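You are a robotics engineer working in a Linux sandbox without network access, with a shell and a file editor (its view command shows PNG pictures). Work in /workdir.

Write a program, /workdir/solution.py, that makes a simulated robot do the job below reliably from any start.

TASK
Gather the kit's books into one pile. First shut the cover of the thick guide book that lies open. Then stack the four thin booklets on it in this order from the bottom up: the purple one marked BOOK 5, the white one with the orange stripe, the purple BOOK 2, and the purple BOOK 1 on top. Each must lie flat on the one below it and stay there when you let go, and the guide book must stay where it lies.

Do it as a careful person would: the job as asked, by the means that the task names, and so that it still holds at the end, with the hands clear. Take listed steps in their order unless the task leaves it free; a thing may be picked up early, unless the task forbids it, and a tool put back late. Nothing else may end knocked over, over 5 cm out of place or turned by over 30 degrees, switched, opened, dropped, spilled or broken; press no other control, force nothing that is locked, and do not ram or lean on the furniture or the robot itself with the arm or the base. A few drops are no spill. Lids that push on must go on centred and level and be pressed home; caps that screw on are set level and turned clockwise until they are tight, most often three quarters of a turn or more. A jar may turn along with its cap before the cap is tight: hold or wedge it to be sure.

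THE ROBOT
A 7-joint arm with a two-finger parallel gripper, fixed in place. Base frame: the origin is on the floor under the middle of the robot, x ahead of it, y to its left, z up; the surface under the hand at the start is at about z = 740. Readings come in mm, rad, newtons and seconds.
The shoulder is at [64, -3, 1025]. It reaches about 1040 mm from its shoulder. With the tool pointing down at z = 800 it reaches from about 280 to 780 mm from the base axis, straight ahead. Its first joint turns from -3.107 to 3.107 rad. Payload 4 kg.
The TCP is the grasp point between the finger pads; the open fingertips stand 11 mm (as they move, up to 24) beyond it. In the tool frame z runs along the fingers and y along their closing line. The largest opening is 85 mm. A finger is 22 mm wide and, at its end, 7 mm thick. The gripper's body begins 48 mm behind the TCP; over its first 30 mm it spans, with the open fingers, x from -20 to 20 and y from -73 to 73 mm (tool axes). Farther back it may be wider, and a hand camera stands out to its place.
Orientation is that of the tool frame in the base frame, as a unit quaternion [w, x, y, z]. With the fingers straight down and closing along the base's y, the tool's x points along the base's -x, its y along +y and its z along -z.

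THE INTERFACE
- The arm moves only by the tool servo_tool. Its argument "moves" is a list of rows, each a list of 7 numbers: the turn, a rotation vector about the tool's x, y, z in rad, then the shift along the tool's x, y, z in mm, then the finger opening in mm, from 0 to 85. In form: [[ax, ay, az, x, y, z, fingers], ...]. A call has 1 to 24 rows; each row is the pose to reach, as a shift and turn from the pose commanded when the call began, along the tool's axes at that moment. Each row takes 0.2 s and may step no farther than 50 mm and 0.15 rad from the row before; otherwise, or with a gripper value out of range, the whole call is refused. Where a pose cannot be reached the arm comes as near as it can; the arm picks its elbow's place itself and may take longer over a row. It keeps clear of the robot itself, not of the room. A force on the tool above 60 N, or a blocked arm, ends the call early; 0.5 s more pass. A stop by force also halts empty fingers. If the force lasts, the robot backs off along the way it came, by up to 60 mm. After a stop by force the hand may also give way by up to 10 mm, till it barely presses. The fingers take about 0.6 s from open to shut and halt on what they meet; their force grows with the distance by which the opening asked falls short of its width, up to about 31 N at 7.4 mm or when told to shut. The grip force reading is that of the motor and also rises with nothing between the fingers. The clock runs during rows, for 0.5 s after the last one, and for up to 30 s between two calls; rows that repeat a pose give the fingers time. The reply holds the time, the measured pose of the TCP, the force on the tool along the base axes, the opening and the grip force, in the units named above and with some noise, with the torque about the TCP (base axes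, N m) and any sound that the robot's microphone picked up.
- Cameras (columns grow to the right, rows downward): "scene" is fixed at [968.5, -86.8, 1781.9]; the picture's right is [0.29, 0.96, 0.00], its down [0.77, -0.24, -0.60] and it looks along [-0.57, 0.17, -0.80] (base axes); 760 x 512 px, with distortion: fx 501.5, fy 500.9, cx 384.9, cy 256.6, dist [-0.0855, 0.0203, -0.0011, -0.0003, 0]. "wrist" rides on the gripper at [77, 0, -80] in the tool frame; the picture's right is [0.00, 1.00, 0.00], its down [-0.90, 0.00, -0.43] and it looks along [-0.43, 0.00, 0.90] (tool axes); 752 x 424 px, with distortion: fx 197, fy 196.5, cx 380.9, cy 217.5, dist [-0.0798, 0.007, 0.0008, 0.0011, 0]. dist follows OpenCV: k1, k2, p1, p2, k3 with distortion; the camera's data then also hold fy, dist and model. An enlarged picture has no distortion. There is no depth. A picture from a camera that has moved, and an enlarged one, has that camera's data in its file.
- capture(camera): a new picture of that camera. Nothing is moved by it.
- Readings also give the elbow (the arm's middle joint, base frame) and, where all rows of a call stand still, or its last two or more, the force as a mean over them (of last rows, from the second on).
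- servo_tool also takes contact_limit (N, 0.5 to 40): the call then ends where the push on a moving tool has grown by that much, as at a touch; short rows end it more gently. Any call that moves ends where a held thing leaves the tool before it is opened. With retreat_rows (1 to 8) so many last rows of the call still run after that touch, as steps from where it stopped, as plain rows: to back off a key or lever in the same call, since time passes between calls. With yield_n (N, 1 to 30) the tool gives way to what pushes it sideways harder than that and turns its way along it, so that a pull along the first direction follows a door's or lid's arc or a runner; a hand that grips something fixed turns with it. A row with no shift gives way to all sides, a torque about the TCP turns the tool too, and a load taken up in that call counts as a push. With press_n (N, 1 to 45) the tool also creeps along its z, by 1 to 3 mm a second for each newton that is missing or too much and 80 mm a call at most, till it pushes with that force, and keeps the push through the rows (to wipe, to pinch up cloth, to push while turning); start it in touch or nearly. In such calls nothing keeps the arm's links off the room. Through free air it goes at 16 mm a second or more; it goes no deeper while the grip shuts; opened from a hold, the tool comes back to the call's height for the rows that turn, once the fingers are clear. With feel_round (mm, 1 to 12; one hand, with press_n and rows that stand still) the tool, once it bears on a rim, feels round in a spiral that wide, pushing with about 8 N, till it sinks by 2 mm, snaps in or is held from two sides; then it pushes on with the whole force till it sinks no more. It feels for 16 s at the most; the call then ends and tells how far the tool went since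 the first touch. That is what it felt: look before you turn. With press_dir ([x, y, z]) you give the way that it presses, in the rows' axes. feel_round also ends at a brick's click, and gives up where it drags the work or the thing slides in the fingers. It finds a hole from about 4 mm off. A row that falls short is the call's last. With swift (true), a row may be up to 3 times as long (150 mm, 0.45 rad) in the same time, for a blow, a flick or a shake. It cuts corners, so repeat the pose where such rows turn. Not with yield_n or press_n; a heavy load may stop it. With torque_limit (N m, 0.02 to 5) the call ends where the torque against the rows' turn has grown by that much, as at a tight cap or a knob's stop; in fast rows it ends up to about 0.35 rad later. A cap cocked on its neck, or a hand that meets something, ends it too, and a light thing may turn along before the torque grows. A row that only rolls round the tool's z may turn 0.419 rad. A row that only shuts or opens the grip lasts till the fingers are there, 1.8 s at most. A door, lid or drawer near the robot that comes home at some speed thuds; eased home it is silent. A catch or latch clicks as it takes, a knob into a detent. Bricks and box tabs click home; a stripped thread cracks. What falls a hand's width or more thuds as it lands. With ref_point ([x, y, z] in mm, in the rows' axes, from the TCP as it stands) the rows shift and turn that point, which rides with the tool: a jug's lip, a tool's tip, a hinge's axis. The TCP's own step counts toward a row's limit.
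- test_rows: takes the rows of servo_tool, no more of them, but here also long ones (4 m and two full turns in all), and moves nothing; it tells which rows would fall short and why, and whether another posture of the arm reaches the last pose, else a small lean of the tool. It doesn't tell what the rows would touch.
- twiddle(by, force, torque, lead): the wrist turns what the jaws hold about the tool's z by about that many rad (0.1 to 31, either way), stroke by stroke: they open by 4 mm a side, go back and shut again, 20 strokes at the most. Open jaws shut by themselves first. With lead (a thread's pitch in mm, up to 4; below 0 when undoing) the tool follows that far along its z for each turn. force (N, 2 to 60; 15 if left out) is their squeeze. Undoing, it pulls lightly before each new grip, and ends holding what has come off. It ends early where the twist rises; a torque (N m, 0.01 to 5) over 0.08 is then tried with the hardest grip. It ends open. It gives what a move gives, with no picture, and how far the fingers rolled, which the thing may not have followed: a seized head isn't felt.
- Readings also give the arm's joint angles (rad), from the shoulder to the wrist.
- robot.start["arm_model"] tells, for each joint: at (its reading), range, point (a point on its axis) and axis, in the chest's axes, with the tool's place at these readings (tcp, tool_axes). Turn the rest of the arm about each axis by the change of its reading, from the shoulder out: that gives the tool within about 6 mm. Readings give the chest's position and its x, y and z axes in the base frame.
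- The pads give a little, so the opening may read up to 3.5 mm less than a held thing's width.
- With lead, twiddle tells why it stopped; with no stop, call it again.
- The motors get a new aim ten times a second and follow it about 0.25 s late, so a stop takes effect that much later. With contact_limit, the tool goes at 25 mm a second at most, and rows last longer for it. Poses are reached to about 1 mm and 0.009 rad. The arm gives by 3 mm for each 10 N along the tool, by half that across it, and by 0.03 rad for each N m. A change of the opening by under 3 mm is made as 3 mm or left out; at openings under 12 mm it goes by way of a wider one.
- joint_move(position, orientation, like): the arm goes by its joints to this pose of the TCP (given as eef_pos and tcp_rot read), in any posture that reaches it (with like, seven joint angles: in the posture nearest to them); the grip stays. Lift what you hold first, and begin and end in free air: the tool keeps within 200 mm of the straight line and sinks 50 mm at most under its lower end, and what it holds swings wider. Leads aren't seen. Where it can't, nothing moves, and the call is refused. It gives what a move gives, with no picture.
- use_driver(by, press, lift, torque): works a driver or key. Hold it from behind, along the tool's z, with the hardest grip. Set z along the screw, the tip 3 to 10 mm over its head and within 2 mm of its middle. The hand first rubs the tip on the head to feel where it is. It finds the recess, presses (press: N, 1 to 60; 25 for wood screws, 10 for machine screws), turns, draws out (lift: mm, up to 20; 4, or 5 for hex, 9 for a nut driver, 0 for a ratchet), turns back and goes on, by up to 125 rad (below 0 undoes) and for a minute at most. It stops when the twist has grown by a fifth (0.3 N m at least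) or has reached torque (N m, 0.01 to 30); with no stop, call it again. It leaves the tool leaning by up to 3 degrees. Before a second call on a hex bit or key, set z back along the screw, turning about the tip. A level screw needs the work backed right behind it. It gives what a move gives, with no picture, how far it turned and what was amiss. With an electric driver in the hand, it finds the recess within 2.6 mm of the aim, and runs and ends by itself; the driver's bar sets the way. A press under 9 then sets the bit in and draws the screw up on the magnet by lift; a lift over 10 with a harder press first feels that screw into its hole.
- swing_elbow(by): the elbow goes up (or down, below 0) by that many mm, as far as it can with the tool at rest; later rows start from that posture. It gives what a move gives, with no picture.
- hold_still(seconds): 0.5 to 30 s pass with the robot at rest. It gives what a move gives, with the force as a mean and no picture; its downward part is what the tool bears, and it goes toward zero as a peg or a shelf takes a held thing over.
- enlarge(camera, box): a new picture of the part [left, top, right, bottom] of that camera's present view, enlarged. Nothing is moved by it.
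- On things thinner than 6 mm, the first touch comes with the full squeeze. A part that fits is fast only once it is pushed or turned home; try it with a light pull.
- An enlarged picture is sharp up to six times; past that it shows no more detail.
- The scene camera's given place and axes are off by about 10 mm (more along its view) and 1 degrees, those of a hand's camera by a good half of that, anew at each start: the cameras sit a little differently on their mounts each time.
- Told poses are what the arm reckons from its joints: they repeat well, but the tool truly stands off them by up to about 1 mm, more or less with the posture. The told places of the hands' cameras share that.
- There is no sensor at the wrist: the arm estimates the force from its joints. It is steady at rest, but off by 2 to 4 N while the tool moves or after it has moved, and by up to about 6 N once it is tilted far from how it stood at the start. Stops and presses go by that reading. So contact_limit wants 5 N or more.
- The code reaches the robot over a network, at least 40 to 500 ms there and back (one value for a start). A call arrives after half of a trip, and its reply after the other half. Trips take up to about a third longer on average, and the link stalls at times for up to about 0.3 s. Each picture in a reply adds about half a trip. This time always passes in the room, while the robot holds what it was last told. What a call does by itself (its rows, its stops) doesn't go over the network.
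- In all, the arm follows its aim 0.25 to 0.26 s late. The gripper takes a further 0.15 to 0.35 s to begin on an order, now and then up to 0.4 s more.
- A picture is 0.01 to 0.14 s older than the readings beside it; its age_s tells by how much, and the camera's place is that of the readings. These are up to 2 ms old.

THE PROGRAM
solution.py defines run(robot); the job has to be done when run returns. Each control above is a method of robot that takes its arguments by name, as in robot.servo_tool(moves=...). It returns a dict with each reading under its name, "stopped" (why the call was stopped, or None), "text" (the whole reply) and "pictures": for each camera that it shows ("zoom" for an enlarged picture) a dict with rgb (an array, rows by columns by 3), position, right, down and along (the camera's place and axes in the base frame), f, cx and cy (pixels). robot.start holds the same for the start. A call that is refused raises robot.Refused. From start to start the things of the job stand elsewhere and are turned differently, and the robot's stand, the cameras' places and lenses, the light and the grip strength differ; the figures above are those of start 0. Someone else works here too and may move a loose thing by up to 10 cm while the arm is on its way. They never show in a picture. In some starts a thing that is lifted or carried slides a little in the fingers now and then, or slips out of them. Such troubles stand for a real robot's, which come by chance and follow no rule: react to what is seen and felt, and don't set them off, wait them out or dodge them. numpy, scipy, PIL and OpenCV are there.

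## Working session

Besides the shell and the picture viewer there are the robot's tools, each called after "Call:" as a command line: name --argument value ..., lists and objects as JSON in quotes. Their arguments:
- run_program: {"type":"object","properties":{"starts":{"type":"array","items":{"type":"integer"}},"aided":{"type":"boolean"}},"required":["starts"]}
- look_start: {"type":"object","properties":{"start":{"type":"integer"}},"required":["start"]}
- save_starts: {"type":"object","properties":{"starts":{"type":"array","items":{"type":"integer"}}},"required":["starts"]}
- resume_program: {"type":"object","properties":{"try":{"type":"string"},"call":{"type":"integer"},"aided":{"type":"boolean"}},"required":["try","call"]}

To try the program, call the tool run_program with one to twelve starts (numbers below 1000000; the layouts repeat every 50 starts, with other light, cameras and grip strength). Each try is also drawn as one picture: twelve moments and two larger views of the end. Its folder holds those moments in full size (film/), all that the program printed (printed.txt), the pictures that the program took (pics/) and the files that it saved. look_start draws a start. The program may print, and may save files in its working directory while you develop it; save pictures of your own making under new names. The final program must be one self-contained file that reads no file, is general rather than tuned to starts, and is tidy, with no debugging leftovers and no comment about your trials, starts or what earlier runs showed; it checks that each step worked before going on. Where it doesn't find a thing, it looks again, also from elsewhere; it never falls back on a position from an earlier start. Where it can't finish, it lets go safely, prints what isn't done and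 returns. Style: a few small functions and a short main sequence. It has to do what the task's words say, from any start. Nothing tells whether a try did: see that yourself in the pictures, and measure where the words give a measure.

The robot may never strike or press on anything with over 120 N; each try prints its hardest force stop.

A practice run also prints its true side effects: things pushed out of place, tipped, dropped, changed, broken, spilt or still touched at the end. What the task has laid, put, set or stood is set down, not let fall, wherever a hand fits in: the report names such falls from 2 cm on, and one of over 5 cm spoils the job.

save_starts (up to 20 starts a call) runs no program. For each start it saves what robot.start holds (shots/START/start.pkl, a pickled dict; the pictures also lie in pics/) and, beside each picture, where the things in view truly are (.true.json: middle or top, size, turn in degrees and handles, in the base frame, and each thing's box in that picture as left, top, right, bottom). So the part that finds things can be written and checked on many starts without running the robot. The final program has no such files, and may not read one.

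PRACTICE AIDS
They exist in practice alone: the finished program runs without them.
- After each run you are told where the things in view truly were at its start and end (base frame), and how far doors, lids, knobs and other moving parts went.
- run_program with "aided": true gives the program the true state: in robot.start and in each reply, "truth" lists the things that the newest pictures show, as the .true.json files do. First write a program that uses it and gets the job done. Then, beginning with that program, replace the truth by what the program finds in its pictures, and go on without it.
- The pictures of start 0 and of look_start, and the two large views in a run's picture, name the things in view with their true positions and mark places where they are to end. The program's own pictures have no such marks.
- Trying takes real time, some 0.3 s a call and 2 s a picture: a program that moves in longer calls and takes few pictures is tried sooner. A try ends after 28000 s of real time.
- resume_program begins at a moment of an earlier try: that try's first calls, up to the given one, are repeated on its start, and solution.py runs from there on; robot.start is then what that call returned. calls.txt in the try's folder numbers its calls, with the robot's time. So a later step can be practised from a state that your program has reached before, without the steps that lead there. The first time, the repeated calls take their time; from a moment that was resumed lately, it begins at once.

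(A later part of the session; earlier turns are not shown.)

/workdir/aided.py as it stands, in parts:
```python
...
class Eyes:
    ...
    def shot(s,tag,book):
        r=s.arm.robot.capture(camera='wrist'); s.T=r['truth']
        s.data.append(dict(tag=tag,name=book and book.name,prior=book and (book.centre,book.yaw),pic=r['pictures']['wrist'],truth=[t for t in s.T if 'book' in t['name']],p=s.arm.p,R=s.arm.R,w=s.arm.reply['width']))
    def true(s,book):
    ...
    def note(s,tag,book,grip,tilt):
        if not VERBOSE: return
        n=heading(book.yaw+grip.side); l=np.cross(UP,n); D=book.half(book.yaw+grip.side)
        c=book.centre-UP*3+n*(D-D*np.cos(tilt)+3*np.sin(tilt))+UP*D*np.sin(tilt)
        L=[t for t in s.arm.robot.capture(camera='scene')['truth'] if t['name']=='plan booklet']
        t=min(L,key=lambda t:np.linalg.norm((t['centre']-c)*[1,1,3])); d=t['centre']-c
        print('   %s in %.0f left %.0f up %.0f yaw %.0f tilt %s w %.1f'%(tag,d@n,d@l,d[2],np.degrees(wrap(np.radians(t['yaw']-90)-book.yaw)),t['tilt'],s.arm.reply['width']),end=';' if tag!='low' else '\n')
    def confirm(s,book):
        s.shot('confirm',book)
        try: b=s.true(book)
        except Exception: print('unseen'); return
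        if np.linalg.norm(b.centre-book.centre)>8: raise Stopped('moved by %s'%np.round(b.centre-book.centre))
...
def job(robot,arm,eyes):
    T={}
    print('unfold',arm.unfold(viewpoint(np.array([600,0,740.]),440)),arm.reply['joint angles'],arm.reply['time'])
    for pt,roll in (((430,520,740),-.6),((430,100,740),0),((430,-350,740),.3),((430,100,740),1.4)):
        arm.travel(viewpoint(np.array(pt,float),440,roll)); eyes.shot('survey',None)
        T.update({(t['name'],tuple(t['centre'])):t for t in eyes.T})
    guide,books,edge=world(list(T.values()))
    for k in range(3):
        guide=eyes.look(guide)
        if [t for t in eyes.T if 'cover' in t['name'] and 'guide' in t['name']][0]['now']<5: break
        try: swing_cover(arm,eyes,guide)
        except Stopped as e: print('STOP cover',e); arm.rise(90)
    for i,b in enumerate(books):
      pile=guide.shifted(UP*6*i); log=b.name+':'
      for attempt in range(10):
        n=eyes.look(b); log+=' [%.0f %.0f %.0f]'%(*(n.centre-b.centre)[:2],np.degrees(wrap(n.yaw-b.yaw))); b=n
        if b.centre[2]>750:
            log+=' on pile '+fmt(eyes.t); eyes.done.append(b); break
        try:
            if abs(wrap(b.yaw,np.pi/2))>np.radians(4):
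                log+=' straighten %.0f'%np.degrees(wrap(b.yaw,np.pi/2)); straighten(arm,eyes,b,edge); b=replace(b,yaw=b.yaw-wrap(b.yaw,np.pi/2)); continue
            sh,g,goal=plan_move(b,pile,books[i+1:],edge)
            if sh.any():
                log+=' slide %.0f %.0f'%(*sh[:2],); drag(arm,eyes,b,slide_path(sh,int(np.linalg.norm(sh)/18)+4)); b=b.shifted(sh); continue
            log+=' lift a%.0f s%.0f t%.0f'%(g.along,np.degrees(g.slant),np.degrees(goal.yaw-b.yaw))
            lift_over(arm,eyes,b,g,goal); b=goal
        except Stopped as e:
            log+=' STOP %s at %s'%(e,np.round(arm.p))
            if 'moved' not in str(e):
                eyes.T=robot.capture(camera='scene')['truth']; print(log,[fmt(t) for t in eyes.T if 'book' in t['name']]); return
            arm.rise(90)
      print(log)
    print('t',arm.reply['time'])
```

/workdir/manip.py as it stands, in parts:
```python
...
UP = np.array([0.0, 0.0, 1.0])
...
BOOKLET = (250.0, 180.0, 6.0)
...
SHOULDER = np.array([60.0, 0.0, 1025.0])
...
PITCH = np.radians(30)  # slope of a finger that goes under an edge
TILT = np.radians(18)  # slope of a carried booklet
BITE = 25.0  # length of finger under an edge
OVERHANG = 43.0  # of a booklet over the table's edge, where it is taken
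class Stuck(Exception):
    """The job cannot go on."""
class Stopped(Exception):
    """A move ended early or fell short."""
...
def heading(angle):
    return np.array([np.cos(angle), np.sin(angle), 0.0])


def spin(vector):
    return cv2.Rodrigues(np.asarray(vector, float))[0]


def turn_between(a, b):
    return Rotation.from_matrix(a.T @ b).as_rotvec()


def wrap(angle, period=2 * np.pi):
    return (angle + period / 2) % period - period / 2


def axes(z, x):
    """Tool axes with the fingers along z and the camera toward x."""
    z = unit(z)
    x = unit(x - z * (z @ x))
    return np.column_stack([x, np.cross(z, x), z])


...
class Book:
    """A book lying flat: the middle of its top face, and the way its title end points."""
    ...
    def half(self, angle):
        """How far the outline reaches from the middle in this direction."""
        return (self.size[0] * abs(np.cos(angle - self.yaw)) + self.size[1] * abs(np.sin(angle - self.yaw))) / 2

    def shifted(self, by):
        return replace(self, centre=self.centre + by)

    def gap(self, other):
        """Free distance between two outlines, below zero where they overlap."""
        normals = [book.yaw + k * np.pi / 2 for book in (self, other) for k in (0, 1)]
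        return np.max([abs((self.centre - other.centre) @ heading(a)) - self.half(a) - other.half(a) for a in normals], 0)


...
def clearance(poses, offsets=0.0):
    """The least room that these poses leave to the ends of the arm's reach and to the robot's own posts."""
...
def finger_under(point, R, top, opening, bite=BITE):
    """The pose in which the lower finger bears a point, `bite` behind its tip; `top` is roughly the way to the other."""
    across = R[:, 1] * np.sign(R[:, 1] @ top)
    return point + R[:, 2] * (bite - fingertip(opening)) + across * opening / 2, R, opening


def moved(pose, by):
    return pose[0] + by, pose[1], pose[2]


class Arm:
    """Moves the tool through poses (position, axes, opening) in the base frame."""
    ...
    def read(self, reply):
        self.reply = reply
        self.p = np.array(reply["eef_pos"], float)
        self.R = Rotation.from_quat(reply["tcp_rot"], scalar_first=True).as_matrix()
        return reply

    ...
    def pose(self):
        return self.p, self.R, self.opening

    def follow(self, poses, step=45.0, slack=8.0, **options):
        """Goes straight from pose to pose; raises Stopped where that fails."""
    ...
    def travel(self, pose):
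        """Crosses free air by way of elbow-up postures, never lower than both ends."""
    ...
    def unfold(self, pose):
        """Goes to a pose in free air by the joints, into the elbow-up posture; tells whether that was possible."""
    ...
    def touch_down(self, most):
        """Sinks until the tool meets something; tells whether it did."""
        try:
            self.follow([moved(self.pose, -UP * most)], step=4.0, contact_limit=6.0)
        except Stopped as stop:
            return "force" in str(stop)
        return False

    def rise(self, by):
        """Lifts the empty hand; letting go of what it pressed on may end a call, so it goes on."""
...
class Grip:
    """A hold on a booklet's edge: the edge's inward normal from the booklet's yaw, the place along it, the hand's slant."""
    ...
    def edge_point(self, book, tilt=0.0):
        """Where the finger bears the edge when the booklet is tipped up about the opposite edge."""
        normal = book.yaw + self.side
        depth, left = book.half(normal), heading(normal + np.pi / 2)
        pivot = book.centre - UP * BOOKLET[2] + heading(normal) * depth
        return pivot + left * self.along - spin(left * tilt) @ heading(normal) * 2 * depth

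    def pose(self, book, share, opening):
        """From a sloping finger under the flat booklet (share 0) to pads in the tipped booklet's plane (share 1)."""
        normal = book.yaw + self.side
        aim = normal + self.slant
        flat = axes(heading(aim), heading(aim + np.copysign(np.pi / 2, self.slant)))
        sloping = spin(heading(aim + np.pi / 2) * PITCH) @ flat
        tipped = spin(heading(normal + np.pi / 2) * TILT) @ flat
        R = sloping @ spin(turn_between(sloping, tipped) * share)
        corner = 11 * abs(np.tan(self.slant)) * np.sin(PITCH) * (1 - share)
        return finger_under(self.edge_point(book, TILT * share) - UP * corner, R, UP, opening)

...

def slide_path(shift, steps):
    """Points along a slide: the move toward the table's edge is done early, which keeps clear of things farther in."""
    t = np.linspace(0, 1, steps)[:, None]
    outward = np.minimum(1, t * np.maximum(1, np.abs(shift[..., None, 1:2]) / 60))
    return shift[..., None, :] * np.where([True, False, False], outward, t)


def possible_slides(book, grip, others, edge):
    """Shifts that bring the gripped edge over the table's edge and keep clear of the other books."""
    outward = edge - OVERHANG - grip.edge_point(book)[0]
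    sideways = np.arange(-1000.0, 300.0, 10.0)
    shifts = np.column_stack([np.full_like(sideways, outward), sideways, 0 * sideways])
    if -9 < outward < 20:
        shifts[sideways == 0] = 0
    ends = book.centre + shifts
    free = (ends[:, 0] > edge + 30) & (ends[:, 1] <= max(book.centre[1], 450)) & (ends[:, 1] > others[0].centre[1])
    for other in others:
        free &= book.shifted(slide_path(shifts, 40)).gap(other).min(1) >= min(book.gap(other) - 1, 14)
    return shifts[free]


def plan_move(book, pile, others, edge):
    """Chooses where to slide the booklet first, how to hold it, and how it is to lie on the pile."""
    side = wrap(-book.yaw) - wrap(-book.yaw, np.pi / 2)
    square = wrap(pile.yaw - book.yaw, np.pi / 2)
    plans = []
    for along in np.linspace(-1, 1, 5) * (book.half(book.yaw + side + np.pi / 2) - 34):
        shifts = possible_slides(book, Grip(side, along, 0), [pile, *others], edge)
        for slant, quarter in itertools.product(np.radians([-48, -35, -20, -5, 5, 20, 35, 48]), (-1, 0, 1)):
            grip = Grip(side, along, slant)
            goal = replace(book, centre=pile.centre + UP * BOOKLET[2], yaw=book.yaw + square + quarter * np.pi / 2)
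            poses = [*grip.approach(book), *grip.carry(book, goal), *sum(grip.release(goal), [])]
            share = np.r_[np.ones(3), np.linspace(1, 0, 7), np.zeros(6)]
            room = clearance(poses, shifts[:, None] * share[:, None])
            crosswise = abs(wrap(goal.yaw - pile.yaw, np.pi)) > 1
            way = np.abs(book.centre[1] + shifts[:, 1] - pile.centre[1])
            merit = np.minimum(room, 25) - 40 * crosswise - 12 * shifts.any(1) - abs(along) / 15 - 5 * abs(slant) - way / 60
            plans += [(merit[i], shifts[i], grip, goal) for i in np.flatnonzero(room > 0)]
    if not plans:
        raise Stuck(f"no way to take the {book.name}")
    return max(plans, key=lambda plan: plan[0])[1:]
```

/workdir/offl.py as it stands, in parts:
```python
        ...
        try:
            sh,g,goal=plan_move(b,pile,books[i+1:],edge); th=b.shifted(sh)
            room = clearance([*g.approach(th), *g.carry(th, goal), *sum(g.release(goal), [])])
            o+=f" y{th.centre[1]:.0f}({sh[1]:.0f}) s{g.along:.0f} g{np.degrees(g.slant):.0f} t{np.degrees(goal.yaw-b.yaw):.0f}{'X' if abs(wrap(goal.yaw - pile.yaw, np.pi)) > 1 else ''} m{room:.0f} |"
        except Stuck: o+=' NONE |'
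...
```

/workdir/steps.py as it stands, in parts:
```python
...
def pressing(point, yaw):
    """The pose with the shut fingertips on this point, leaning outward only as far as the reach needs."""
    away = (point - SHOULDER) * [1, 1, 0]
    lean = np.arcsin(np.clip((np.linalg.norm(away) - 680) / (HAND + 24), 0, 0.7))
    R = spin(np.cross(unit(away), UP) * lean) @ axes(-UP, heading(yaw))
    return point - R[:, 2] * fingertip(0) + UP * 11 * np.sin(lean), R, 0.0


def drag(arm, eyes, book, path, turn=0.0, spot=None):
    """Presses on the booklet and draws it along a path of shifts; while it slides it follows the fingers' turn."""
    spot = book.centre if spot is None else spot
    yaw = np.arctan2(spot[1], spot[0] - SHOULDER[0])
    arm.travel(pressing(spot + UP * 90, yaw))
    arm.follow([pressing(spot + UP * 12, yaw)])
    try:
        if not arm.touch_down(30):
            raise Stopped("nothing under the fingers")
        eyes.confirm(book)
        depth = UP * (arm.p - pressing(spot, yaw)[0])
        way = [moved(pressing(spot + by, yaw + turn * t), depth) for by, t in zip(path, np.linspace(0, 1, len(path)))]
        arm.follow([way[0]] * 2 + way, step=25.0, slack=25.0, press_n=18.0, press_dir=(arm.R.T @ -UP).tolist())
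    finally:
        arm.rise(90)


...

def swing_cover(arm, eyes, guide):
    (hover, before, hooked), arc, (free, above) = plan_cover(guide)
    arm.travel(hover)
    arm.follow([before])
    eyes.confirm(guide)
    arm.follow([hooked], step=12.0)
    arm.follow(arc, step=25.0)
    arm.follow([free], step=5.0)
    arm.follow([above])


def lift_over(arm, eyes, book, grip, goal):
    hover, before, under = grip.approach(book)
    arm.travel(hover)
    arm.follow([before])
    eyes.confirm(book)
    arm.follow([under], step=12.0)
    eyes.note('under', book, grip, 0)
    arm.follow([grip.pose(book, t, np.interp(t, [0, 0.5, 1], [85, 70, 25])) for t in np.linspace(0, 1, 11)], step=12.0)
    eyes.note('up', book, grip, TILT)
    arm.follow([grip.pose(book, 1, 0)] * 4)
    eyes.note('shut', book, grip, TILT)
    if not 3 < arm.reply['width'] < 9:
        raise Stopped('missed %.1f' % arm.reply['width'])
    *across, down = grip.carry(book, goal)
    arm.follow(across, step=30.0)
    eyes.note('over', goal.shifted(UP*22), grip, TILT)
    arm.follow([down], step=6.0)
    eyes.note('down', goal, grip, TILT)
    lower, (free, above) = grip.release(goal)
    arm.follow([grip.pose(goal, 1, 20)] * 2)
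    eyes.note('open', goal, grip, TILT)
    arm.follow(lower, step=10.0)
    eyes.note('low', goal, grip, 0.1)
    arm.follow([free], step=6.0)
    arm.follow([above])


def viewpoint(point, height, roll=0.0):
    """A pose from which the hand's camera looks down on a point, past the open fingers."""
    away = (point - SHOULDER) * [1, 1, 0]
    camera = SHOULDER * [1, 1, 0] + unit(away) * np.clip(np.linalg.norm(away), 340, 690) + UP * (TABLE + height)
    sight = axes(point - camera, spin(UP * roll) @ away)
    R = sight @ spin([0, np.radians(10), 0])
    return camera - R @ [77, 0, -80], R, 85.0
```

```bash
cd /workdir; python - <<'EOF'
s=open('manip.py').read()
a=s.index('    def pose(self, book, share, opening)'); b=s.index('def slide_path')
s=s[:a]+'''    def axes(self, book, share):
        """From a sloping finger under the flat booklet (share 0) to pads in the tipped booklet's plane (share 1)."""
        normal = book.yaw + self.side
        aim = normal + self.slant
        flat = axes(heading(aim), heading(aim + np.copysign(np.pi / 2, self.slant)))
        sloping = spin(heading(aim + np.pi / 2) * PITCH) @ flat
        return sloping @ spin(turn_between(sloping, spin(heading(normal + np.pi / 2) * TILT) @ flat) * share)

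    def bearing(self, book, share):
        """The open hand with the edge resting on its lower finger; at share 1 it has only to shut."""
        corner = 11 * abs(np.tan(self.slant)) * np.sin(PITCH) * (1 - share)
        tilt = (TILT - (GAPE - BOOKLET[2]) / (4 * book.half(book.yaw + self.side))) * share
        return finger_under(self.edge_point(book, tilt) - UP * corner, self.axes(book, share), UP, GAPE)

    def holding(self, book):
        return *self.bearing(book, 1)[:2], 0.0

    def approach(self, book):
        under = moved(self.bearing(book, 0), -UP * 6)
        before = moved(under, -under[1][:, 2] * 60)
        return [moved(before, UP * 90), before, under]

    def carry(self, book, goal):
        """Up, and across at a little more than the pile's height."""
        poses = []
        for t in np.linspace(0, 1, 7):
            centre = book.centre + (goal.centre - book.centre) * t
            centre[2] = goal.centre[2] + 22
            poses.append(self.holding(replace(book, centre=centre, yaw=book.yaw + (goal.yaw - book.yaw) * t)))
        return poses

    def release(self, goal):
        """Lowers the edge on the lower finger, and draws the finger out just above the pile."""
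        low = moved(finger_under(self.edge_point(goal), self.axes(goal, 0), UP, GAPE), UP * (BITE * np.sin(PITCH) + 8))
        free = moved(low, -heading(goal.yaw + self.side) * (BITE + 12))
        return [self.bearing(goal, 1), low, free, moved(free, UP * 100)]


'''+s[b:]
s=s.replace('''            poses = [*grip.approach(book), *grip.carry(book, goal), *sum(grip.release(goal), [])]
            share = np.r_[np.ones(3), np.linspace(1, 0, 7), np.zeros(6)]''','''            poses = [*grip.approach(book), *grip.carry(book, goal), *grip.release(goal)]
            share = np.r_[np.ones(3), np.linspace(1, 0, 7), np.zeros(4)]''')
s=s.replace('''BITE = 25.0''','''GAPE = 48.0  # opening of the fingers round an edge
BITE = 25.0''')
s=s.replace('''    if not plans:
        raise Stuck(f"no way to take the {book.name}")
    return max(plans, key=lambda plan: plan[0])[1:]
''','''    return max(plans, key=lambda plan: plan[0], default=(-np.inf, None, None, None))
''')
a=s.index('def slide_path'); b=s.index('def possible_slides')
s=s[:a]+'''def slide_corners(shift):
    """A slide's start, bend and end: it goes toward the table's edge early, clear of the things farther in."""
    bend = np.clip(shift, [-np.inf, -60, 0], [np.inf, 60, 0])
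    return np.stack([0 * shift, bend, shift], -2)


'''+s[b:]
s=s.replace('''    for other in others:
        free &= book.shifted(slide_path(shifts, 40)).gap(other).min(1) >= min(book.gap(other) - 1, 14)
''','''    corners = slide_corners(shifts)
    swept = book.shifted(np.linspace(corners[:, :-1], corners[:, 1:], 20))
    for other in others:
        free &= swept.gap(other).min((0, 2)) >= min(book.gap(other) - 1, 14)
''')
open('manip.py','w').write(s)

s=open('steps.py').read()
a=s.index('def drag'); b=s.index('def swing_cover')
s=s[:a]+'''def drag(arm, eyes, book, corners, turn=0.0, pace=44.0, spot=None):
    """Presses on the booklet and draws it briskly through a list of shifts; while it slides it turns with the fingers."""
    spot = book.centre if spot is None else spot
    yaw = np.arctan2(spot[1], spot[0] - SHOULDER[0])
    path = []
    for begin, end in zip(corners, corners[1:]):
        path += list(np.linspace(begin, end, int(np.linalg.norm(end - begin) / pace) + 2)[1:])
    path = [corners[0], corners[0], 0.3 * path[0], *path]
    arm.travel(pressing(spot + UP * 90, yaw))
    try:
        arm.follow([pressing(spot + UP * 12, yaw)])
        if not arm.touch_down(30):
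            raise Stopped("nothing under the fingers")
        eyes.confirm(book)
        depth = UP * (arm.p - pressing(spot, yaw)[0] - PRESS_DEPTH)
        turns = np.r_[0, 0, np.linspace(0, turn, len(path) - 2)]
        arm.follow([moved(pressing(spot + by, yaw + angle), depth) for by, angle in zip(path, turns)], step=49.0, slack=25.0)
    finally:
        arm.rise(90)


def straighten(arm, eyes, book, edge):
    """Turns a booklet square to the table's edge by short strokes toward the edge and back."""
    turn = -wrap(book.yaw, np.pi / 2)
    outward = edge - OVERHANG + replace(book, yaw=book.yaw + turn).half(0) - book.centre[0]
    stops = [0.0, outward] + [outward + 32, outward] * int(np.ceil((abs(turn) / TURN_RATE - abs(outward)) / 64))
    drag(arm, eyes, book, np.outer(stops, heading(0)), turn, pace=12.0)


def slide(arm, eyes, book, shift, others, run_up):
    """Slides a booklet; one that has caught on the table is drawn back first, to pass the place at speed."""
    corners = list(slide_corners(shift))
    back = -np.sign(shift[1]) * heading(np.pi / 2) * 45
    if run_up and abs(shift[1]) > 15 and all(book.shifted(back).gap(other) > 10 for other in others):
        corners[1] = back + shift * [1, 0, 0]
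    drag(arm, eyes, book, corners)


TURN_RATE = np.radians(0.17)
PRESS_DEPTH = 4.5


'''+s[b:]
a=s.index('def lift_over'); b=s.index('def viewpoint')
s=s[:a]+'''def lift_over(arm, eyes, book, grip, goal):
    hover, before, under = grip.approach(book)
    arm.travel(hover)
    arm.follow([before])
    eyes.confirm(book)
    arm.follow([under], step=12.0)
    eyes.note('under', book, grip, 0)
    arm.follow([grip.bearing(book, t) for t in np.linspace(0, 1, 11)], step=12.0)
    arm.follow([grip.holding(book)] * 3)
    eyes.note('shut', book, grip, TILT)
    if not 3 < arm.reply['width'] < 9:
        raise Stopped('missed %.1f' % arm.reply['width'])
    arm.follow(grip.carry(book, goal), step=30.0)
    arm.follow([grip.holding(goal)], step=6.0)
    eyes.note('down', goal, grip, TILT)
    opened, low, free, above = grip.release(goal)
    arm.follow([(*opened[:2], opening) for opening in (12, 20, 28, 36, 42, GAPE, GAPE)])
    arm.follow([low], step=8.0)
    eyes.note('low', goal, grip, 0.1)
    arm.follow([free], step=6.0)
    arm.follow([above])


'''+s[b:]
open('steps.py','w').write(s)
s=open('aided.py').read()
a=s.index("            if abs(wrap(b.yaw,np.pi/2))>np.radians(4):"); b=s.index("            log+=' lift")
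s=s[:a]+'''            m,sh,g,goal=plan_move(b,pile,books[i+1:],edge)
            if m<-5 and abs(wrap(b.yaw,np.pi/2))>np.radians(4):
                log+=' straighten %.0f'%np.degrees(wrap(b.yaw,np.pi/2)); straighten(arm,eyes,b,edge); b=replace(b,yaw=b.yaw-wrap(b.yaw,np.pi/2)); continue
            if sh.any():
                log+=' slide %.0f %.0f'%(*sh[:2],); slide(arm,eyes,b,sh,[pile,*books[i+1:]],slid); slid=True; b=b.shifted(sh); continue
'''+s[b:]
s=s.replace("log=b.name+':'","log=b.name+':'; slid=False")
s=s.replace("print('   %s in %.0f left %.0f up %.0f yaw %.0f tilt %s w %.1f'%(tag,d@n,d@l,d[2],np.degrees(wrap(np.radians(t['yaw']-90)-book.yaw)),t['tilt'],s.arm.reply['width'])","print(' %s in%.0f l%.0f u%.0f y%.0f t%s'%(tag,d@n,d@l,d[2],np.degrees(wrap(np.radians(t['yaw']-90)-book.yaw)),t['tilt'])")
s=s.replace("    print('unfold',arm.unfold(viewpoint(np.array([600,0,740.]),440)),arm.reply['joint angles'],arm.reply['time'])","    if not arm.unfold(viewpoint(np.array([600,0,740.]),440)): print('NO UNFOLD')")
open('aided.py','w').write(s)
s=open('offl.py').read()
s=s.replace("sh,g,goal=plan_move(b,pile,books[i+1:],edge); th=b.shifted(sh)","m,sh,g,goal=plan_move(b,pile,books[i+1:],edge)\n            if m<-5 and abs(wrap(b.yaw,np.pi/2))>.07: o+=' STR(%.0f)'%m; b=replace(b,yaw=b.yaw-wrap(b.yaw,np.pi/2)); m,sh,g,goal=plan_move(b,pile,books[i+1:],edge)\n            if sh is None: raise Stuck\n            th=b.shifted(sh)").replace("*sum(g.release(goal), [])","*g.release(goal)").replace("m{room:.0f} |","m{room:.0f} M{m:.0f} |")
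open('offl.py','w').write(s)
EOF
cp aided.py solution.py; python offl.py | cut -d'|' -f1-3,5 | sed 's/cov.*m[0-9]* | \( *\(y\|STR\)[^|]*|[^|]*|[^|]*\)$/\1/'
```

```text
0 e280 STR(-26) y142(70) s0 g-48 t-89 m20 M-3 | y310(-30) s0 g-48 t-89 m25 M-1 | y310(-410) s0 g-48 t-89 m25 M-1 
1 e330 y-49(-20) s0 g48 t-2 m33 M5 | STR(-5) y-56(-320) s0 g48 t0 m29 M5 | y-60(-730) s0 g48 t0 m33 M5 
2 e380 y51(-10) s-91 g48 t-0 m20 M-7 | y100(-240) s0 g-35 t-91 m26 M4 | y100(-620) s0 g-35 t-91 m26 M4 
3 e330 STR(-24) y60(60) s0 g-48 t-90 m33 M3 | y-60(-350) s0 g48 t0 m33 M5 | y-60(-730) s0 g48 t0 m33 M5 
4 e380 y-110(-50) s0 g35 t0 m36 M6 | y-98(-300) s0 g48 t3 m63 M5 | y-110(-730) s0 g35 t0 m36 M6 
5 e330 y-60(-50) s0 g48 t0 m33 M5 | y65(-180) s0 g-48 t-92 m28 M3 | y-60(-730) s0 g48 t0 m33 M5 
6 e330 y-60(-50) s0 g48 t0 m33 M5 | y-43(-300) s0 g48 t-5 m44 M5 | y-60(-730) s0 g48 t0 m33 M5 
7 e380 y33(0) s-91 g48 t12 m30 M-2 | y100(-190) s0 g-35 t-78 m26 M4 | y100(-570) s0 g-35 t-78 m26 M4 
8 e380 STR(-35) y45(20) s0 g-48 t-90 m31 M4 | y-60(-350) s0 g48 t0 m45 M5 | y-60(-730) s0 g48 t0 m45 M5 
9 e380 y-14(0) s91 g-35 t-89 m8 M-18 | y-110(-350) s0 g35 t0 m36 M6 | y-110(-730) s0 g35 t0 m36 M6 
10 e280 y-60(-50) s-28 g48 t0 m38 M3 | y-58(-300) s-28 g48 t0 m36 M3 | y-60(-730) s-28 g48 t0 m38 M3 
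11 e330 y5(-10) s-28 g48 t-8 m41 M3 | y20(-240) s-28 g48 t-11 m43 M3 | y-10(-730) s-56 g48 t0 m38 M2 
12 e280 y-81(-30) s0 g35 t-1 m38 M5 | y138(-60) s0 g-48 t-80 m25 M0 | y310(-310) s0 g-48 t-82 m25 M-2 
13 e280 y16(50) s0 g-48 t-78 m25 M3 | y290(0) s0 g-48 t-91 m25 M-2 | y423(-290) s0 g-48 t-93 m24 M-5 
14 e380 y51(50) s0 g-48 t-92 m25 M3 | y-60(-350) s0 g48 t0 m45 M5 | y-60(-730) s0 g48 t0 m45 M5 
15 e330 y-52(-60) s0 g48 t0 m26 M5 | y-60(-350) s0 g48 t0 m33 M5 | y-60(-730) s0 g48 t0 m33 M5 
16 e330 y-10(-50) s-56 g48 t0 m38 M2 | y86(-210) s0 g-35 t-86 m28 M5 | y-10(-730) s-56 g48 t0 m38 M2 
17 e280 STR(-38) y55(50) s46 g-48 t-90 m19 M-6 | y-60(-350) s-28 g48 t0 m38 M3 | y-60(-730) s-28 g48 t0 m38 M3 
18 e280 y-110(-50) s0 g35 t0 m34 M6 | STR(-18) y191(10) s0 g-48 t-90 m22 M-3 | y-93(-730) s0 g48 t4 m30 M5 
19 e380 y28(70) s0 g-48 t-92 m28 M2 | y73(-200) s0 g-48 t-99 m25 M2 | y100(-570) s0 g-35 t-94 m26 M2 
20 e330 y56(40) s0 g-48 t-90 m29 M3 | y-60(-350) s0 g48 t0 m33 M5 | y-60(-730) s0 g48 t0 m33 M5 
21 e280 STR(-10) y-58(-20) s-28 g48 t0 m36 M3 | y-60(-350) s-28 g48 t0 m38 M3 | y-60(-730) s-28 g48 t0 m38 M3 
22 e380 y-88(0) s-28 g48 t8 m47 M3 | y-110(-350) s0 g35 t0 m36 M6 | y-110(-730) s0 g35 t0 m36 M6 
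23 e330 y-10(-50) s-56 g48 t0 m38 M2 | y10(-270) s-28 g48 t-6 m27 M3 | y-10(-730) s-56 g48 t0 m38 M2 
24 e330 y-48(-10) s0 g48 t1 m36 M4 | y60(-230) s0 g-48 t-86 m33 M2 | y60(-610) s0 g-48 t-86 m33 M2 
25 e280 y0(-100) s-56 g48 t-4 m26 M1 | y-10(-350) s-56 g48 t0 m22 M-2 | y-10(-730) s-56 g48 t0 m22 M-2 
26 e330 y-60(-50) s0 g48 t0 m33 M5 | STR(-35) y-52(-280) s0 g48 t0 m26 M5 | y-60(-730) s0 g48 t0 m33 M5 
27 e280 y80(40) s0 g-48 t-88 m18 M-4 | y324(40) s0 g-48 t-91 m21 M-5 | STR(-7) y303(-450) s0 g-48 t-88 m25 M-0 
28 e380 y26(10) s0 g-35 t-77 m32 M5 | y-60(-350) s0 g48 t0 m45 M5 | y-60(-730) s0 g48 t0 m45 M5 
29 e380 y-290(-30) s0 g48 t-102 m57 M4 | y-252(-240) s0 g5 t-19 m77 M7 | y-290(-710) s0 g48 t-102 m52 M4 
30 e280 STR(-34) y5(60) s91 g-48 t-90 m18 M-9 | y-110(-350) s0 g35 t0 m34 M6 | y-110(-730) s0 g35 t0 m34 M6 
31 e330 STR(-24) y51(30) s0 g-48 t-102 m25 M3 | y49(-220) s0 g-48 t-100 m33 M3 | y60(-610) s0 g-48 t-102 m33 M3 
32 e330 y-42(-20) s-56 g48 t5 m40 M1 | y-60(-350) s0 g48 t0 m33 M5 | y-60(-730) s0 g48 t0 m33 M5 
33 e330 STR(-24) y57(50) s0 g-48 t-90 m30 M3 | y-60(-350) s0 g48 t0 m33 M5 | y-60(-730) s0 g48 t0 m33 M5 
34 e280 y-10(-50) s-56 g48 t0 m22 M-2 | y289(0) s0 g-48 t-93 m20 M-5 | y-10(-730) s-56 g48 t0 m22 M-2 
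35 e280 STR(-36) y-51(-90) s-28 g48 t0 m31 M3 | y-60(-350) s-28 g48 t0 m38 M3 | y-60(-730) s-28 g48 t0 m38 M3 
36 e280 STR(-35) y-58(-60) s-28 g48 t0 m36 M3 | y-60(-350) s-28 g48 t0 m38 M3 | y-60(-730) s-28 g48 t0 m38 M3 
37 e280 STR(-39) y51(40) s46 g-48 t-90 m18 M-6 | y-60(-350) s-28 g48 t0 m38 M3 | y-60(-730) s-28 g48 t0 m38 M3 
38 e330 y-110(-50) s0 g35 t0 m33 M6 | y-98(-310) s0 g48 t6 m35 M5 | y-110(-730) s0 g35 t0 m33 M6 
39 e280 STR(-17) y141(10) s0 g-48 t-89 m20 M-2 | y310(-30) s0 g-48 t-89 m25 M-0 | y310(-410) s0 g-48 t-89 m25 M-0 
```

Call:
run_program --starts '[9,0,17,30]' --aided true

```text
start 9: the program ran to its end; ended at 360 s after 147 calls; force stops 0; side effects: none; picture: runs/019_start9/film.png
truly, at the start (base frame, mm): guide book cover middle [500.0, -530.0, 772.0], turned to 175.0 degrees (shut 0.0, open 175.0); plan booklet middle [478.0, -14.0, 743.0], turned 179.0 degrees; assembly guide book middle [500.0, -320.0, 751.0], turned 90.0 degrees; plan booklet middle [490.0, 240.0, 743.0], turned -90.0 degrees; plan booklet middle [490.0, 430.0, 743.0], turned -90.0 degrees; plan booklet middle [490.0, 620.0, 743.0], turned -90.0 degrees
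truly, at the end (base frame, mm): guide book cover middle [500.0, -320.0, 763.0], turned to -0.0 degrees (shut 0.0, open 175.0); plan booklet middle [497.0, -331.0, 767.0], turned 88.0 degrees; assembly guide book middle [500.0, -320.0, 751.0], turned 90.0 degrees; plan booklet middle [511.0, -320.0, 773.0], turned -90.0 degrees; plan booklet middle [508.0, -318.0, 778.0], turned -90.0 degrees; plan booklet middle [508.0, -320.0, 784.0], turned -90.0 degrees; finished parts tray middle [720.0, -190.0, 754.0], turned -90.0 degrees; sponge middle [715.0, -35.0, 756.0]
truly, parts that move: guide book cover turns from 0 (shut) to 175 (open) degrees: 175 at the start, -0 to 175 on the way, -0 at the end; plate cleaner spray trigger turns from 0 (shut) to 20 (open) degrees: -0 at the start, -0 to -0 on the way, -0 at the end; inner tension screw turns from 0 (shut) to 1080 (open) degrees: 0 at the start, 0 to 0 on the way, 0 at the end; inner tension plunger slides from 0 (shut) to 2 (open) mm: 0 at the start, 0 to 0 on the way, 0 at the end; outer tension screw turns from 0 (shut) to 1080 (open) degrees: 0 at the start, 0 to 0 on the way, 0 at the end; parts scale tare button slides from 0 (shut) to 2 (open) mm: -0 at the start, -0 to -0 on the way, -0 at the end
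 under in0 l0 u0 y0 t0; shut in9 l-4 u-1 y-2 t17; down in9 l-3 u-2 y-2 t17; low in11 l-3 u-2 y-2 t5
BOOK 5: [0 0 0] slide -53 0 [-0 0 1] lift a91 s-35 t-90 [-3 -11 -2] on pile (497 -331 767 y88 t0)
 under in0 l0 u0 y0 t0; shut in7 l-0 u-2 y-1 t17; down in7 l-0 u-3 y-1 t18; low in10 l-0 u-4 y0 t4
white booklet: [0 0 0] slide -28 -350 [4 2 0] lift a0 s35 t0 [11 0 0] on pile (511 -320 773 y-90 t0)
 under in0 l0 u0 y-0 t0; shut in6 l1 u-1 y-0 t18; down in6 l2 u-1 y-1 t18; low in7 l2 u-3 y0 t4
BOOK 2: [0 0 0] slide -28 -540 [3 2 -1] lift a0 s35 t1 [7 2 0] on pile (507 -318 778 y-90 t0)
 under in0 l0 u0 y0 t0; shut in8 l0 u-2 y0 t17; down in7 l0 u-2 y0 t18; low in9 l-1 u-3 y0 t4
BOOK 1: [0 0 0] slide -28 -730 [5 45 6] lift a0 s35 t-6 [8 0 0] on pile (508 -320 784 y-90 t0)
t 359.6

start 0: the program ran to its end; ended at 90 s after 38 calls; force stops 0; side effects: none; picture: runs/019_start0/film.png
truly, at the start (base frame, mm): guide book cover middle [147.0, -295.0, 772.0], turned to 175.0 degrees (shut 0.0, open 175.0); plan booklet middle [401.0, 72.0, 743.0], turned -81.0 degrees; assembly guide book middle [357.0, -292.0, 751.0], turned 1.0 degrees; plan booklet middle [390.0, 340.0, 743.0], turned -90.0 degrees; plan booklet middle [390.0, 530.0, 743.0], turned -90.0 degrees; plan booklet middle [390.0, 720.0, 743.0], turned -90.0 degrees
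truly, at the end (base frame, mm): guide book cover middle [357.0, -294.0, 763.0], turned to -0.0 degrees (shut 0.0, open 175.0); plan booklet middle [363.0, 73.0, 743.0], turned -86.0 degrees; assembly guide book middle [357.0, -294.0, 751.0], turned 2.0 degrees; plan booklet middle [390.0, 340.0, 743.0], turned -90.0 degrees; plan booklet middle [390.0, 530.0, 743.0], turned -90.0 degrees; plan booklet middle [390.0, 720.0, 743.0], turned -90.0 degrees; short steel rod middle [566.0, 225.0, 745.0], turned -55.0 degrees; short steel rod middle [587.0, 211.0, 745.0], turned 162.0 degrees; sponge middle [615.0, 65.0, 756.0]; finished parts tray middle [620.0, -90.0, 754.0], turned -90.0 degrees; short steel rod middle [635.0, 233.0, 745.0], turned -5.0 degrees
truly, parts that move: guide book cover turns from 0 (shut) to 175 (open) degrees: 175 at the start, -0 to 175 on the way, -0 at the end; parts scale tare button slides from 0 (shut) to 2 (open) mm: -0 at the start, -0 to -0 on the way, -0 at the end; plate cleaner spray trigger turns from 0 (shut) to 20 (open) degrees: -0 at the start, -0 to -0 on the way, -0 at the end
BOOK 5: [0 0 0] straighten 9 [-38 1 4] lift a0 s-48 t-92 STOP the arm fell short at [212.  89. 776.] ['(357 -294 763 y-0 tNone)', '(363 73 743 y-86 t0)', '(357 -294 751 y2 t0)', '(390 340 743 y-90 t0)', '(390 530 743 y-90 t0)', '(390 720 743 y-90 t0)']

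start 17: the program ran to its end; ended at 140 s after 62 calls; force stops 1, the hardest at 60 N; side effects: none; picture: runs/019_start17/film.png
truly, at the start (base frame, mm): guide book cover middle [400.0, -480.0, 772.0], turned to 175.0 degrees (shut 0.0, open 175.0); plan booklet middle [399.0, 5.0, 743.0], turned -166.0 degrees; assembly guide book middle [400.0, -270.0, 751.0], turned 90.0 degrees; plan booklet middle [390.0, 290.0, 743.0], turned -90.0 degrees; plan booklet middle [390.0, 480.0, 743.0], turned -90.0 degrees; plan booklet middle [390.0, 670.0, 743.0], turned -90.0 degrees; plate cleaner spray trigger middle [750.0, -190.0, 920.0], turned to -0.0 degrees (shut 0.0, open 20.0); finished parts tray middle [620.0, -140.0, 754.0], turned -90.0 degrees
truly, at the end (base frame, mm): guide book cover middle [400.0, -270.0, 763.0], turned to -0.0 degrees (shut 0.0, open 175.0); plan booklet middle [399.0, -278.0, 767.0], turned 88.0 degrees; assembly guide book middle [400.0, -270.0, 751.0], turned 90.0 degrees; plan booklet middle [366.0, 93.0, 743.0], turned -89.0 degrees; plan booklet middle [390.0, 480.0, 743.0], turned -90.0 degrees; plan booklet middle [390.0, 670.0, 743.0], turned -90.0 degrees; short steel rod middle [566.0, 175.0, 745.0], turned -55.0 degrees; short steel rod middle [587.0, 161.0, 745.0], turned 162.0 degrees; sponge middle [615.0, 15.0, 756.0]; short steel rod middle [635.0, 184.0, 745.0], turned -5.0 degrees; large steel nut middle [591.0, 298.0, 747.0], turned -76.0 degrees; large steel nut middle [583.0, 337.0, 747.0], turned -36.0 degrees; clamp thumb screw middle [700.0, 178.0, 798.0], turned -90.0 degrees; yellow nut tray middle [605.0, 325.0, 751.0], turned -90.0 degrees; large steel nut middle [577.0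, 355.0, 747.0], turned -52.0 degrees; foot block jaw middle [700.0, 192.0, 770.0], slid to 3.0 (shut 0.0, open 3.0)
truly, parts that move: guide book cover turns from 0 (shut) to 175 (open) degrees: 175 at the start, -0 to 175 on the way, -0 at the end; plate cleaner spray trigger turns from 0 (shut) to 20 (open) degrees: -0 at the start, -0 to -0 on the way, -0 at the end; parts scale tare button slides from 0 (shut) to 2 (open) mm: -0 at the start, -0 to -0 on the way, -0 at the end; foot block jaw slides from 0 (shut) to 3 (open) mm: 3 at the start, 3 to 3 on the way, 3 at the end
 under in0 l0 u0 y0 t0; shut in4 l-1 u-1 y0 t17; down in4 l-2 u-1 y0 t18; low in7 l-2 u0 y-1 t6
BOOK 5: [0 0 0] straighten 14 [-68 -2 -3] lift a46 s-48 t-87 [-1 -8 -2] on pile (399 -278 767 y88 t0)
white booklet: [0 0 0] slide -28 -350 STOP stopped in row 10: the force on the tool passed its limit at 60 N (the readings are from after the stop); the commanded pose is now the measured one at [365.  92. 860.] ['(400 -270 763 y-0 tNone)', '(399 -278 767 y88 t0)', '(400 -270 751 y90 t0)', '(366 93 743 y-89 t0)', '(390 480 743 y-90 t0)', '(390 670 743 y-90 t0)']

start 30: the program ran to its end; ended at 108 s after 47 calls; force stops 0; side effects: none; picture: runs/019_start30/film.png
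truly, at the start (base frame, mm): guide book cover middle [400.0, -530.0, 772.0], turned to 175.0 degrees (shut 0.0, open 175.0); plan booklet middle [416.0, -55.0, 743.0], turned 13.0 degrees; assembly guide book middle [400.0, -320.0, 751.0], turned 90.0 degrees; plan booklet middle [390.0, 240.0, 743.0], turned -90.0 degrees; plan booklet middle [390.0, 430.0, 743.0], turned -90.0 degrees; plan booklet middle [390.0, 620.0, 743.0], turned -90.0 degrees
truly, at the end (base frame, mm): guide book cover middle [400.0, -320.0, 763.0], turned to -0.0 degrees (shut 0.0, open 175.0); plan booklet middle [328.0, 1.0, 743.0], turned 0.0 degrees; assembly guide book middle [400.0, -320.0, 751.0], turned 90.0 degrees; plan booklet middle [390.0, 240.0, 743.0], turned -90.0 degrees; plan booklet middle [390.0, 430.0, 743.0], turned -90.0 degrees; plan booklet middle [390.0, 620.0, 743.0], turned -90.0 degrees; short steel rod middle [566.0, 125.0, 745.0], turned -55.0 degrees; short steel rod middle [587.0, 111.0, 745.0], turned 162.0 degrees; large steel nut middle [591.0, 248.0, 747.0], turned -76.0 degrees; large steel nut middle [583.0, 287.0, 747.0], turned -36.0 degrees; large steel nut middle [577.0, 305.0, 747.0], turned -53.0 degrees; short steel rod middle [635.0, 133.0, 745.0], turned -5.0 degrees; yellow nut tray middle [605.0, 275.0, 751.0], turned -90.0 degrees; sponge middle [615.0, -35.0, 756.0]; large steel nut middle [599.0, 300.0, 747.0], turned -43.0 degrees; large steel nut middle [618.0, 274.0, 747.0], turned -72.0 degrees
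truly, parts that move: guide book cover turns from 0 (shut) to 175 (open) degrees: 175 at the start, -0 to 175 on the way, -0 at the end; plate cleaner spray trigger turns from 0 (shut) to 20 (open) degrees: -0 at the start, -0 to -0 on the way, -0 at the end; foot block jaw slides from 0 (shut) to 3 (open) mm: 3 at the start, 3 to 3 on the way, 3 at the end; parts scale tare button slides from 0 (shut) to 2 (open) mm: -0 at the start, -0 to -0 on the way, -0 at the end
BOOK 5: [0 0 0] straighten 13 [-89 -2 0] slide 0 60 [1 -2 0] lift a91 s-48 t-90 STOP the arm fell short at [219. 113. 772.] ['(400 -320 763 y-0 tNone)', '(328 1 743 y0 t0)', '(400 -320 751 y90 t0)', '(390 240 743 y-90 t0)', '(390 430 743 y-90 t0)', '(390 620 743 y-90 t0)']
```

```bash
cd /workdir; cat > solution.py <<'EOF'
import sys; sys.path.insert(0,'/workdir')
from steps import *
def run(robot):
    arm=Arm(robot)
    arm.unfold(viewpoint(np.array([600,0,740.]),440))
    def test(poses):
        r=robot.test_rows(moves=[[*map(float,turn_between(arm.R,R)),*map(float,arm.R.T@(p-arm.p)),float(w)] for p,R,w in poses])
        return r
    first=True
    for y,sl in ((80,-48),(150,-48),(250,-48),(310,-48),(400,-48),(250,-20),(-60,48),(-110,35),(-40,48)):
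        b=Book('b',BOOKLET,np.array([280-43+125,y,746.]),0.); g=Grip(0.,0.,np.radians(sl))
        hover,before,under=g.approach(b)
        try: arm.travel(moved(hover,UP*20))
        except Stopped as e: print(y,sl,'travel',e,arm.p,hover[0]); continue
        o='%d %d m%.0f q%s:'%(y,sl,clearance([before]),np.round(arm.reply['joint angles'],1))
        for back in (0,15,30,45,60):
          for up in (0,):
            r=test([moved(under,-under[1][:,2]*back+UP*up)])
            if first: print({k:v for k,v in r.items() if k!='pictures'}); first=False
            o+='\n    %d: %s'%(back,r['text'][:170].replace('\n',' ')) if 'short' in r['text'][:60] and 'no row' not in r['text'] else ' ok'
        print(o)
EOF
```

```text
(no output)
```

Call:
run_program --starts '[0]' --aided true

```text
start 0: the program ran to its end; ended at 43 s after 42 calls; force stops 0; side effects: none; picture: runs/020_start0/film.png
truly, at the start (base frame, mm): guide book cover middle [147.0, -295.0, 772.0], turned to 175.0 degrees (shut 0.0, open 175.0); plan booklet middle [401.0, 72.0, 743.0], turned -81.0 degrees; assembly guide book middle [357.0, -292.0, 751.0], turned 1.0 degrees; plan booklet middle [390.0, 340.0, 743.0], turned -90.0 degrees; plan booklet middle [390.0, 530.0, 743.0], turned -90.0 degrees; plan booklet middle [390.0, 720.0, 743.0], turned -90.0 degrees
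truly, at the end (base frame, mm): guide book cover middle [147.0, -295.0, 772.0], turned to 175.0 degrees (shut 0.0, open 175.0); plan booklet middle [401.0, 72.0, 743.0], turned -81.0 degrees; assembly guide book middle [357.0, -292.0, 751.0], turned 1.0 degrees; plan booklet middle [390.0, 340.0, 743.0], turned -90.0 degrees; plan booklet middle [390.0, 530.0, 743.0], turned -90.0 degrees; plan booklet middle [390.0, 720.0, 743.0], turned -90.0 degrees
truly, parts that move: guide book cover turns from 0 (shut) to 175 (open) degrees: 175 at the start, 175 to 175 on the way, 175 at the end
 250.0, 6.0], 'yaw': -81.0, 'tilt': 0, 'foot_top_z': [740.0, 746.0]}, {'name': 'assembly guide book', 'centre': [357.0, -292.0, 751.0], 'size': [210.0, 297.0, 22.0], 'yaw': 1.0, 'tilt': 0, 'foot_top_z': [740.0, 762.0]}, {'name': 'plan booklet', 'centre': [390.0, 340.0, 743.0], 'size': [180.0, 250.0, 6.0], 'yaw': -90.0, 'tilt': 0, 'foot_top_z': [740.0, 746.0]}, {'name': 'plan booklet', 'centre': [390.0, 530.0, 743.0], 'size': [180.0, 250.0, 6.0], 'yaw': -90.0, 'tilt': 0, 'foot_top_z': [740.0, 746.0]}, {'name': 'plan booklet', 'centre': [390.0, 720.0, 743.0], 'size': [180.0, 250.0, 6.0], 'yaw': -90.0, 'tilt': 0, 'foot_top_z': [740.0, 746.0]}, {'name': 'short steel rod', 'centre': [566.0, 225.0, 745.0], 'size': [10.0, 10.0, 140.0], 'yaw': -55.0, 'tilt': 90, 'foot_top_z': [740.0, 750.0]}, {'name': 'short steel rod', 'centre': [587.0, 211.0, 745.0], 'size': [10.0, 10.0, 140.0], 'yaw': 162.0, 'tilt': 90, 'foot_top_z': [740.0, 750.0]}, {'name': 'sponge', 'centre': [615.0, 65.0, 756.0], 'corners': [[666.0, 83.0, 743.0], [579.0, 105.0, 743.0], [564.0, 47.0, 743.0], [651.0, 25.0, 757.0]], 'top_z': 772.0}]}
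80 -48 m18 q[ 1.1  0.9 -0.8  2.3  0.8  1.5  1.2]: ok
    15: would fall short: row 1 (row 1: the arm would meet the robot's body; short by 12.0 mm and 0.0 rad; no clear posture reaches the last pose from here; it does with the tool
    30: would fall short: row 1 (row 1: the arm would meet the robot's body; short by 7.0 mm and 0.0 rad; no clear posture reaches the last pose from here; it does with the tool  ok ok
150 -48 m21 q[ 1.1  0.9 -0.8  2.1  0.8  1.7  1.3]: ok
    15: would fall short: row 1 (row 1: the arm would meet the robot's body; short by 11.0 mm and 0.0 rad; no clear posture reaches the last pose from here; it does with the tool
    30: would fall short: row 1 (row 1: the arm would meet the robot's body; short by 7.0 mm and 0.0 rad; no clear posture reaches the last pose from here; it does with the tool  ok ok
250 -48 m24 q[ 1.2  1.  -0.7  1.7  0.8  1.8  1.6]: ok ok ok ok ok
310 -48 m25 q[ 1.3  1.  -0.5  1.5  0.8  1.8  1.7]: ok ok ok ok ok
400 -48 m26 q[ 1.5  1.1 -0.3  1.1  0.8  1.9  2. ]: ok ok ok ok ok
250 -20 m-25 q[ 1.6  0.8 -0.4  2.1  0.9  1.5  1.7]: ok ok ok ok ok
-60 48 travel the arm fell short [154.  -24.7 886.1] [212.72905649 -86.95561361 866.54629854]
-110 35 travel the arm fell short [154.1 -24.6 886.1] [ 207.2874255  -130.80496865  868.80352592]
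-40 48 travel the arm fell short [154.1 -24.6 886.1] [212.72905649 -66.95561361 866.54629854]
```

```bash
cd /workdir; cat > solution.py <<'EOF'
import sys; sys.path.insert(0,'/workdir')
from steps import *
def run(robot):
    arm=Arm(robot)
    def ok(poses):
        r=robot.test_rows(moves=[[*map(float,turn_between(arm.R,R)),*map(float,arm.R.T@(p-arm.p)),float(w)] for p,R,w in poses])
        return 'would fall short' not in r['text']
    for y,sl in ((120,-48),(150,-35),(-60,48),(-110,35)):
        arm.unfold(viewpoint(np.array([600,0,740.]),440))
        b=Book('b',BOOKLET,np.array([280-43+125,y,746.]),0.); g=Grip(0.,0.,np.radians(sl))
        hover,before,under=g.approach(b)
        arm.travel(hover)
        print(y,sl,'under',np.round(under[0]),'before',np.round(before[0]))
        for w in (48,85):
          o=''
          for x in (260,250,240,230,220,210,195,180):
            lo,hi=720,830
            for k in range(6):
                m=(lo+hi)/2
                if ok([(np.array([x,under[0][1],hover[0][2]]),under[1],w),(np.array([x,under[0][1],m]),under[1],w)]): hi=m
                else: lo=m
            o+=' %d:%.0f'%(x,hi)
          print('   ',w,o)
EOF
```

```text
(no output)
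```

Call:
run_program --starts '[0]' --aided true

```text
start 0: the program ran to its end; ended at 119 s after 396 calls; force stops 0; side effects: none; picture: runs/021_start0/film.png
truly, at the start (base frame, mm): guide book cover middle [147.0, -295.0, 772.0], turned to 175.0 degrees (shut 0.0, open 175.0); plan booklet middle [401.0, 72.0, 743.0], turned -81.0 degrees; assembly guide book middle [357.0, -292.0, 751.0], turned 1.0 degrees; plan booklet middle [390.0, 340.0, 743.0], turned -90.0 degrees; plan booklet middle [390.0, 530.0, 743.0], turned -90.0 degrees; plan booklet middle [390.0, 720.0, 743.0], turned -90.0 degrees
truly, at the end (base frame, mm): guide book cover middle [147.0, -295.0, 772.0], turned to 175.0 degrees (shut 0.0, open 175.0); plan booklet middle [401.0, 72.0, 743.0], turned -81.0 degrees; assembly guide book middle [357.0, -292.0, 751.0], turned 1.0 degrees; plan booklet middle [390.0, 340.0, 743.0], turned -90.0 degrees; plan booklet middle [390.0, 530.0, 743.0], turned -90.0 degrees; plan booklet middle [390.0, 720.0, 743.0], turned -90.0 degrees; finished parts tray middle [620.0, -90.0, 754.0], turned -90.0 degrees
truly, parts that move: guide book cover turns from 0 (shut) to 175 (open) degrees: 175 at the start, 175 to 175 on the way, 175 at the end
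120 -48 under [247. 108. 747.] before [213. 147. 777.]
    48  260:722 250:722 240:760 230:765 220:772 210:773 195:777 180:777
    85  260:722 250:722 240:760 230:765 220:772 210:773 195:777 180:777
150 -35 under [250. 141. 749.] before [207. 171. 779.]
    48  260:722 250:761 240:766 230:770 220:773 210:775 195:777 180:777
    85  260:722 250:761 240:766 230:770 220:773 210:775 195:777 180:777
-60 48 under [247. -48. 747.] before [213. -87. 777.]
    48  260:722 250:722 240:760 230:765 220:830 210:830 195:830 180:830
    85  260:722 250:722 240:760 230:765 220:830 210:830 195:830 180:830
-110 35 under [ 250. -101.  749.] before [ 207. -131.  779.]
    48  260:722 250:722 240:722 230:729 220:773 210:777 195:777 180:777
    85  260:722 250:722 240:722 230:729 220:773 210:777 195:777 180:777
```

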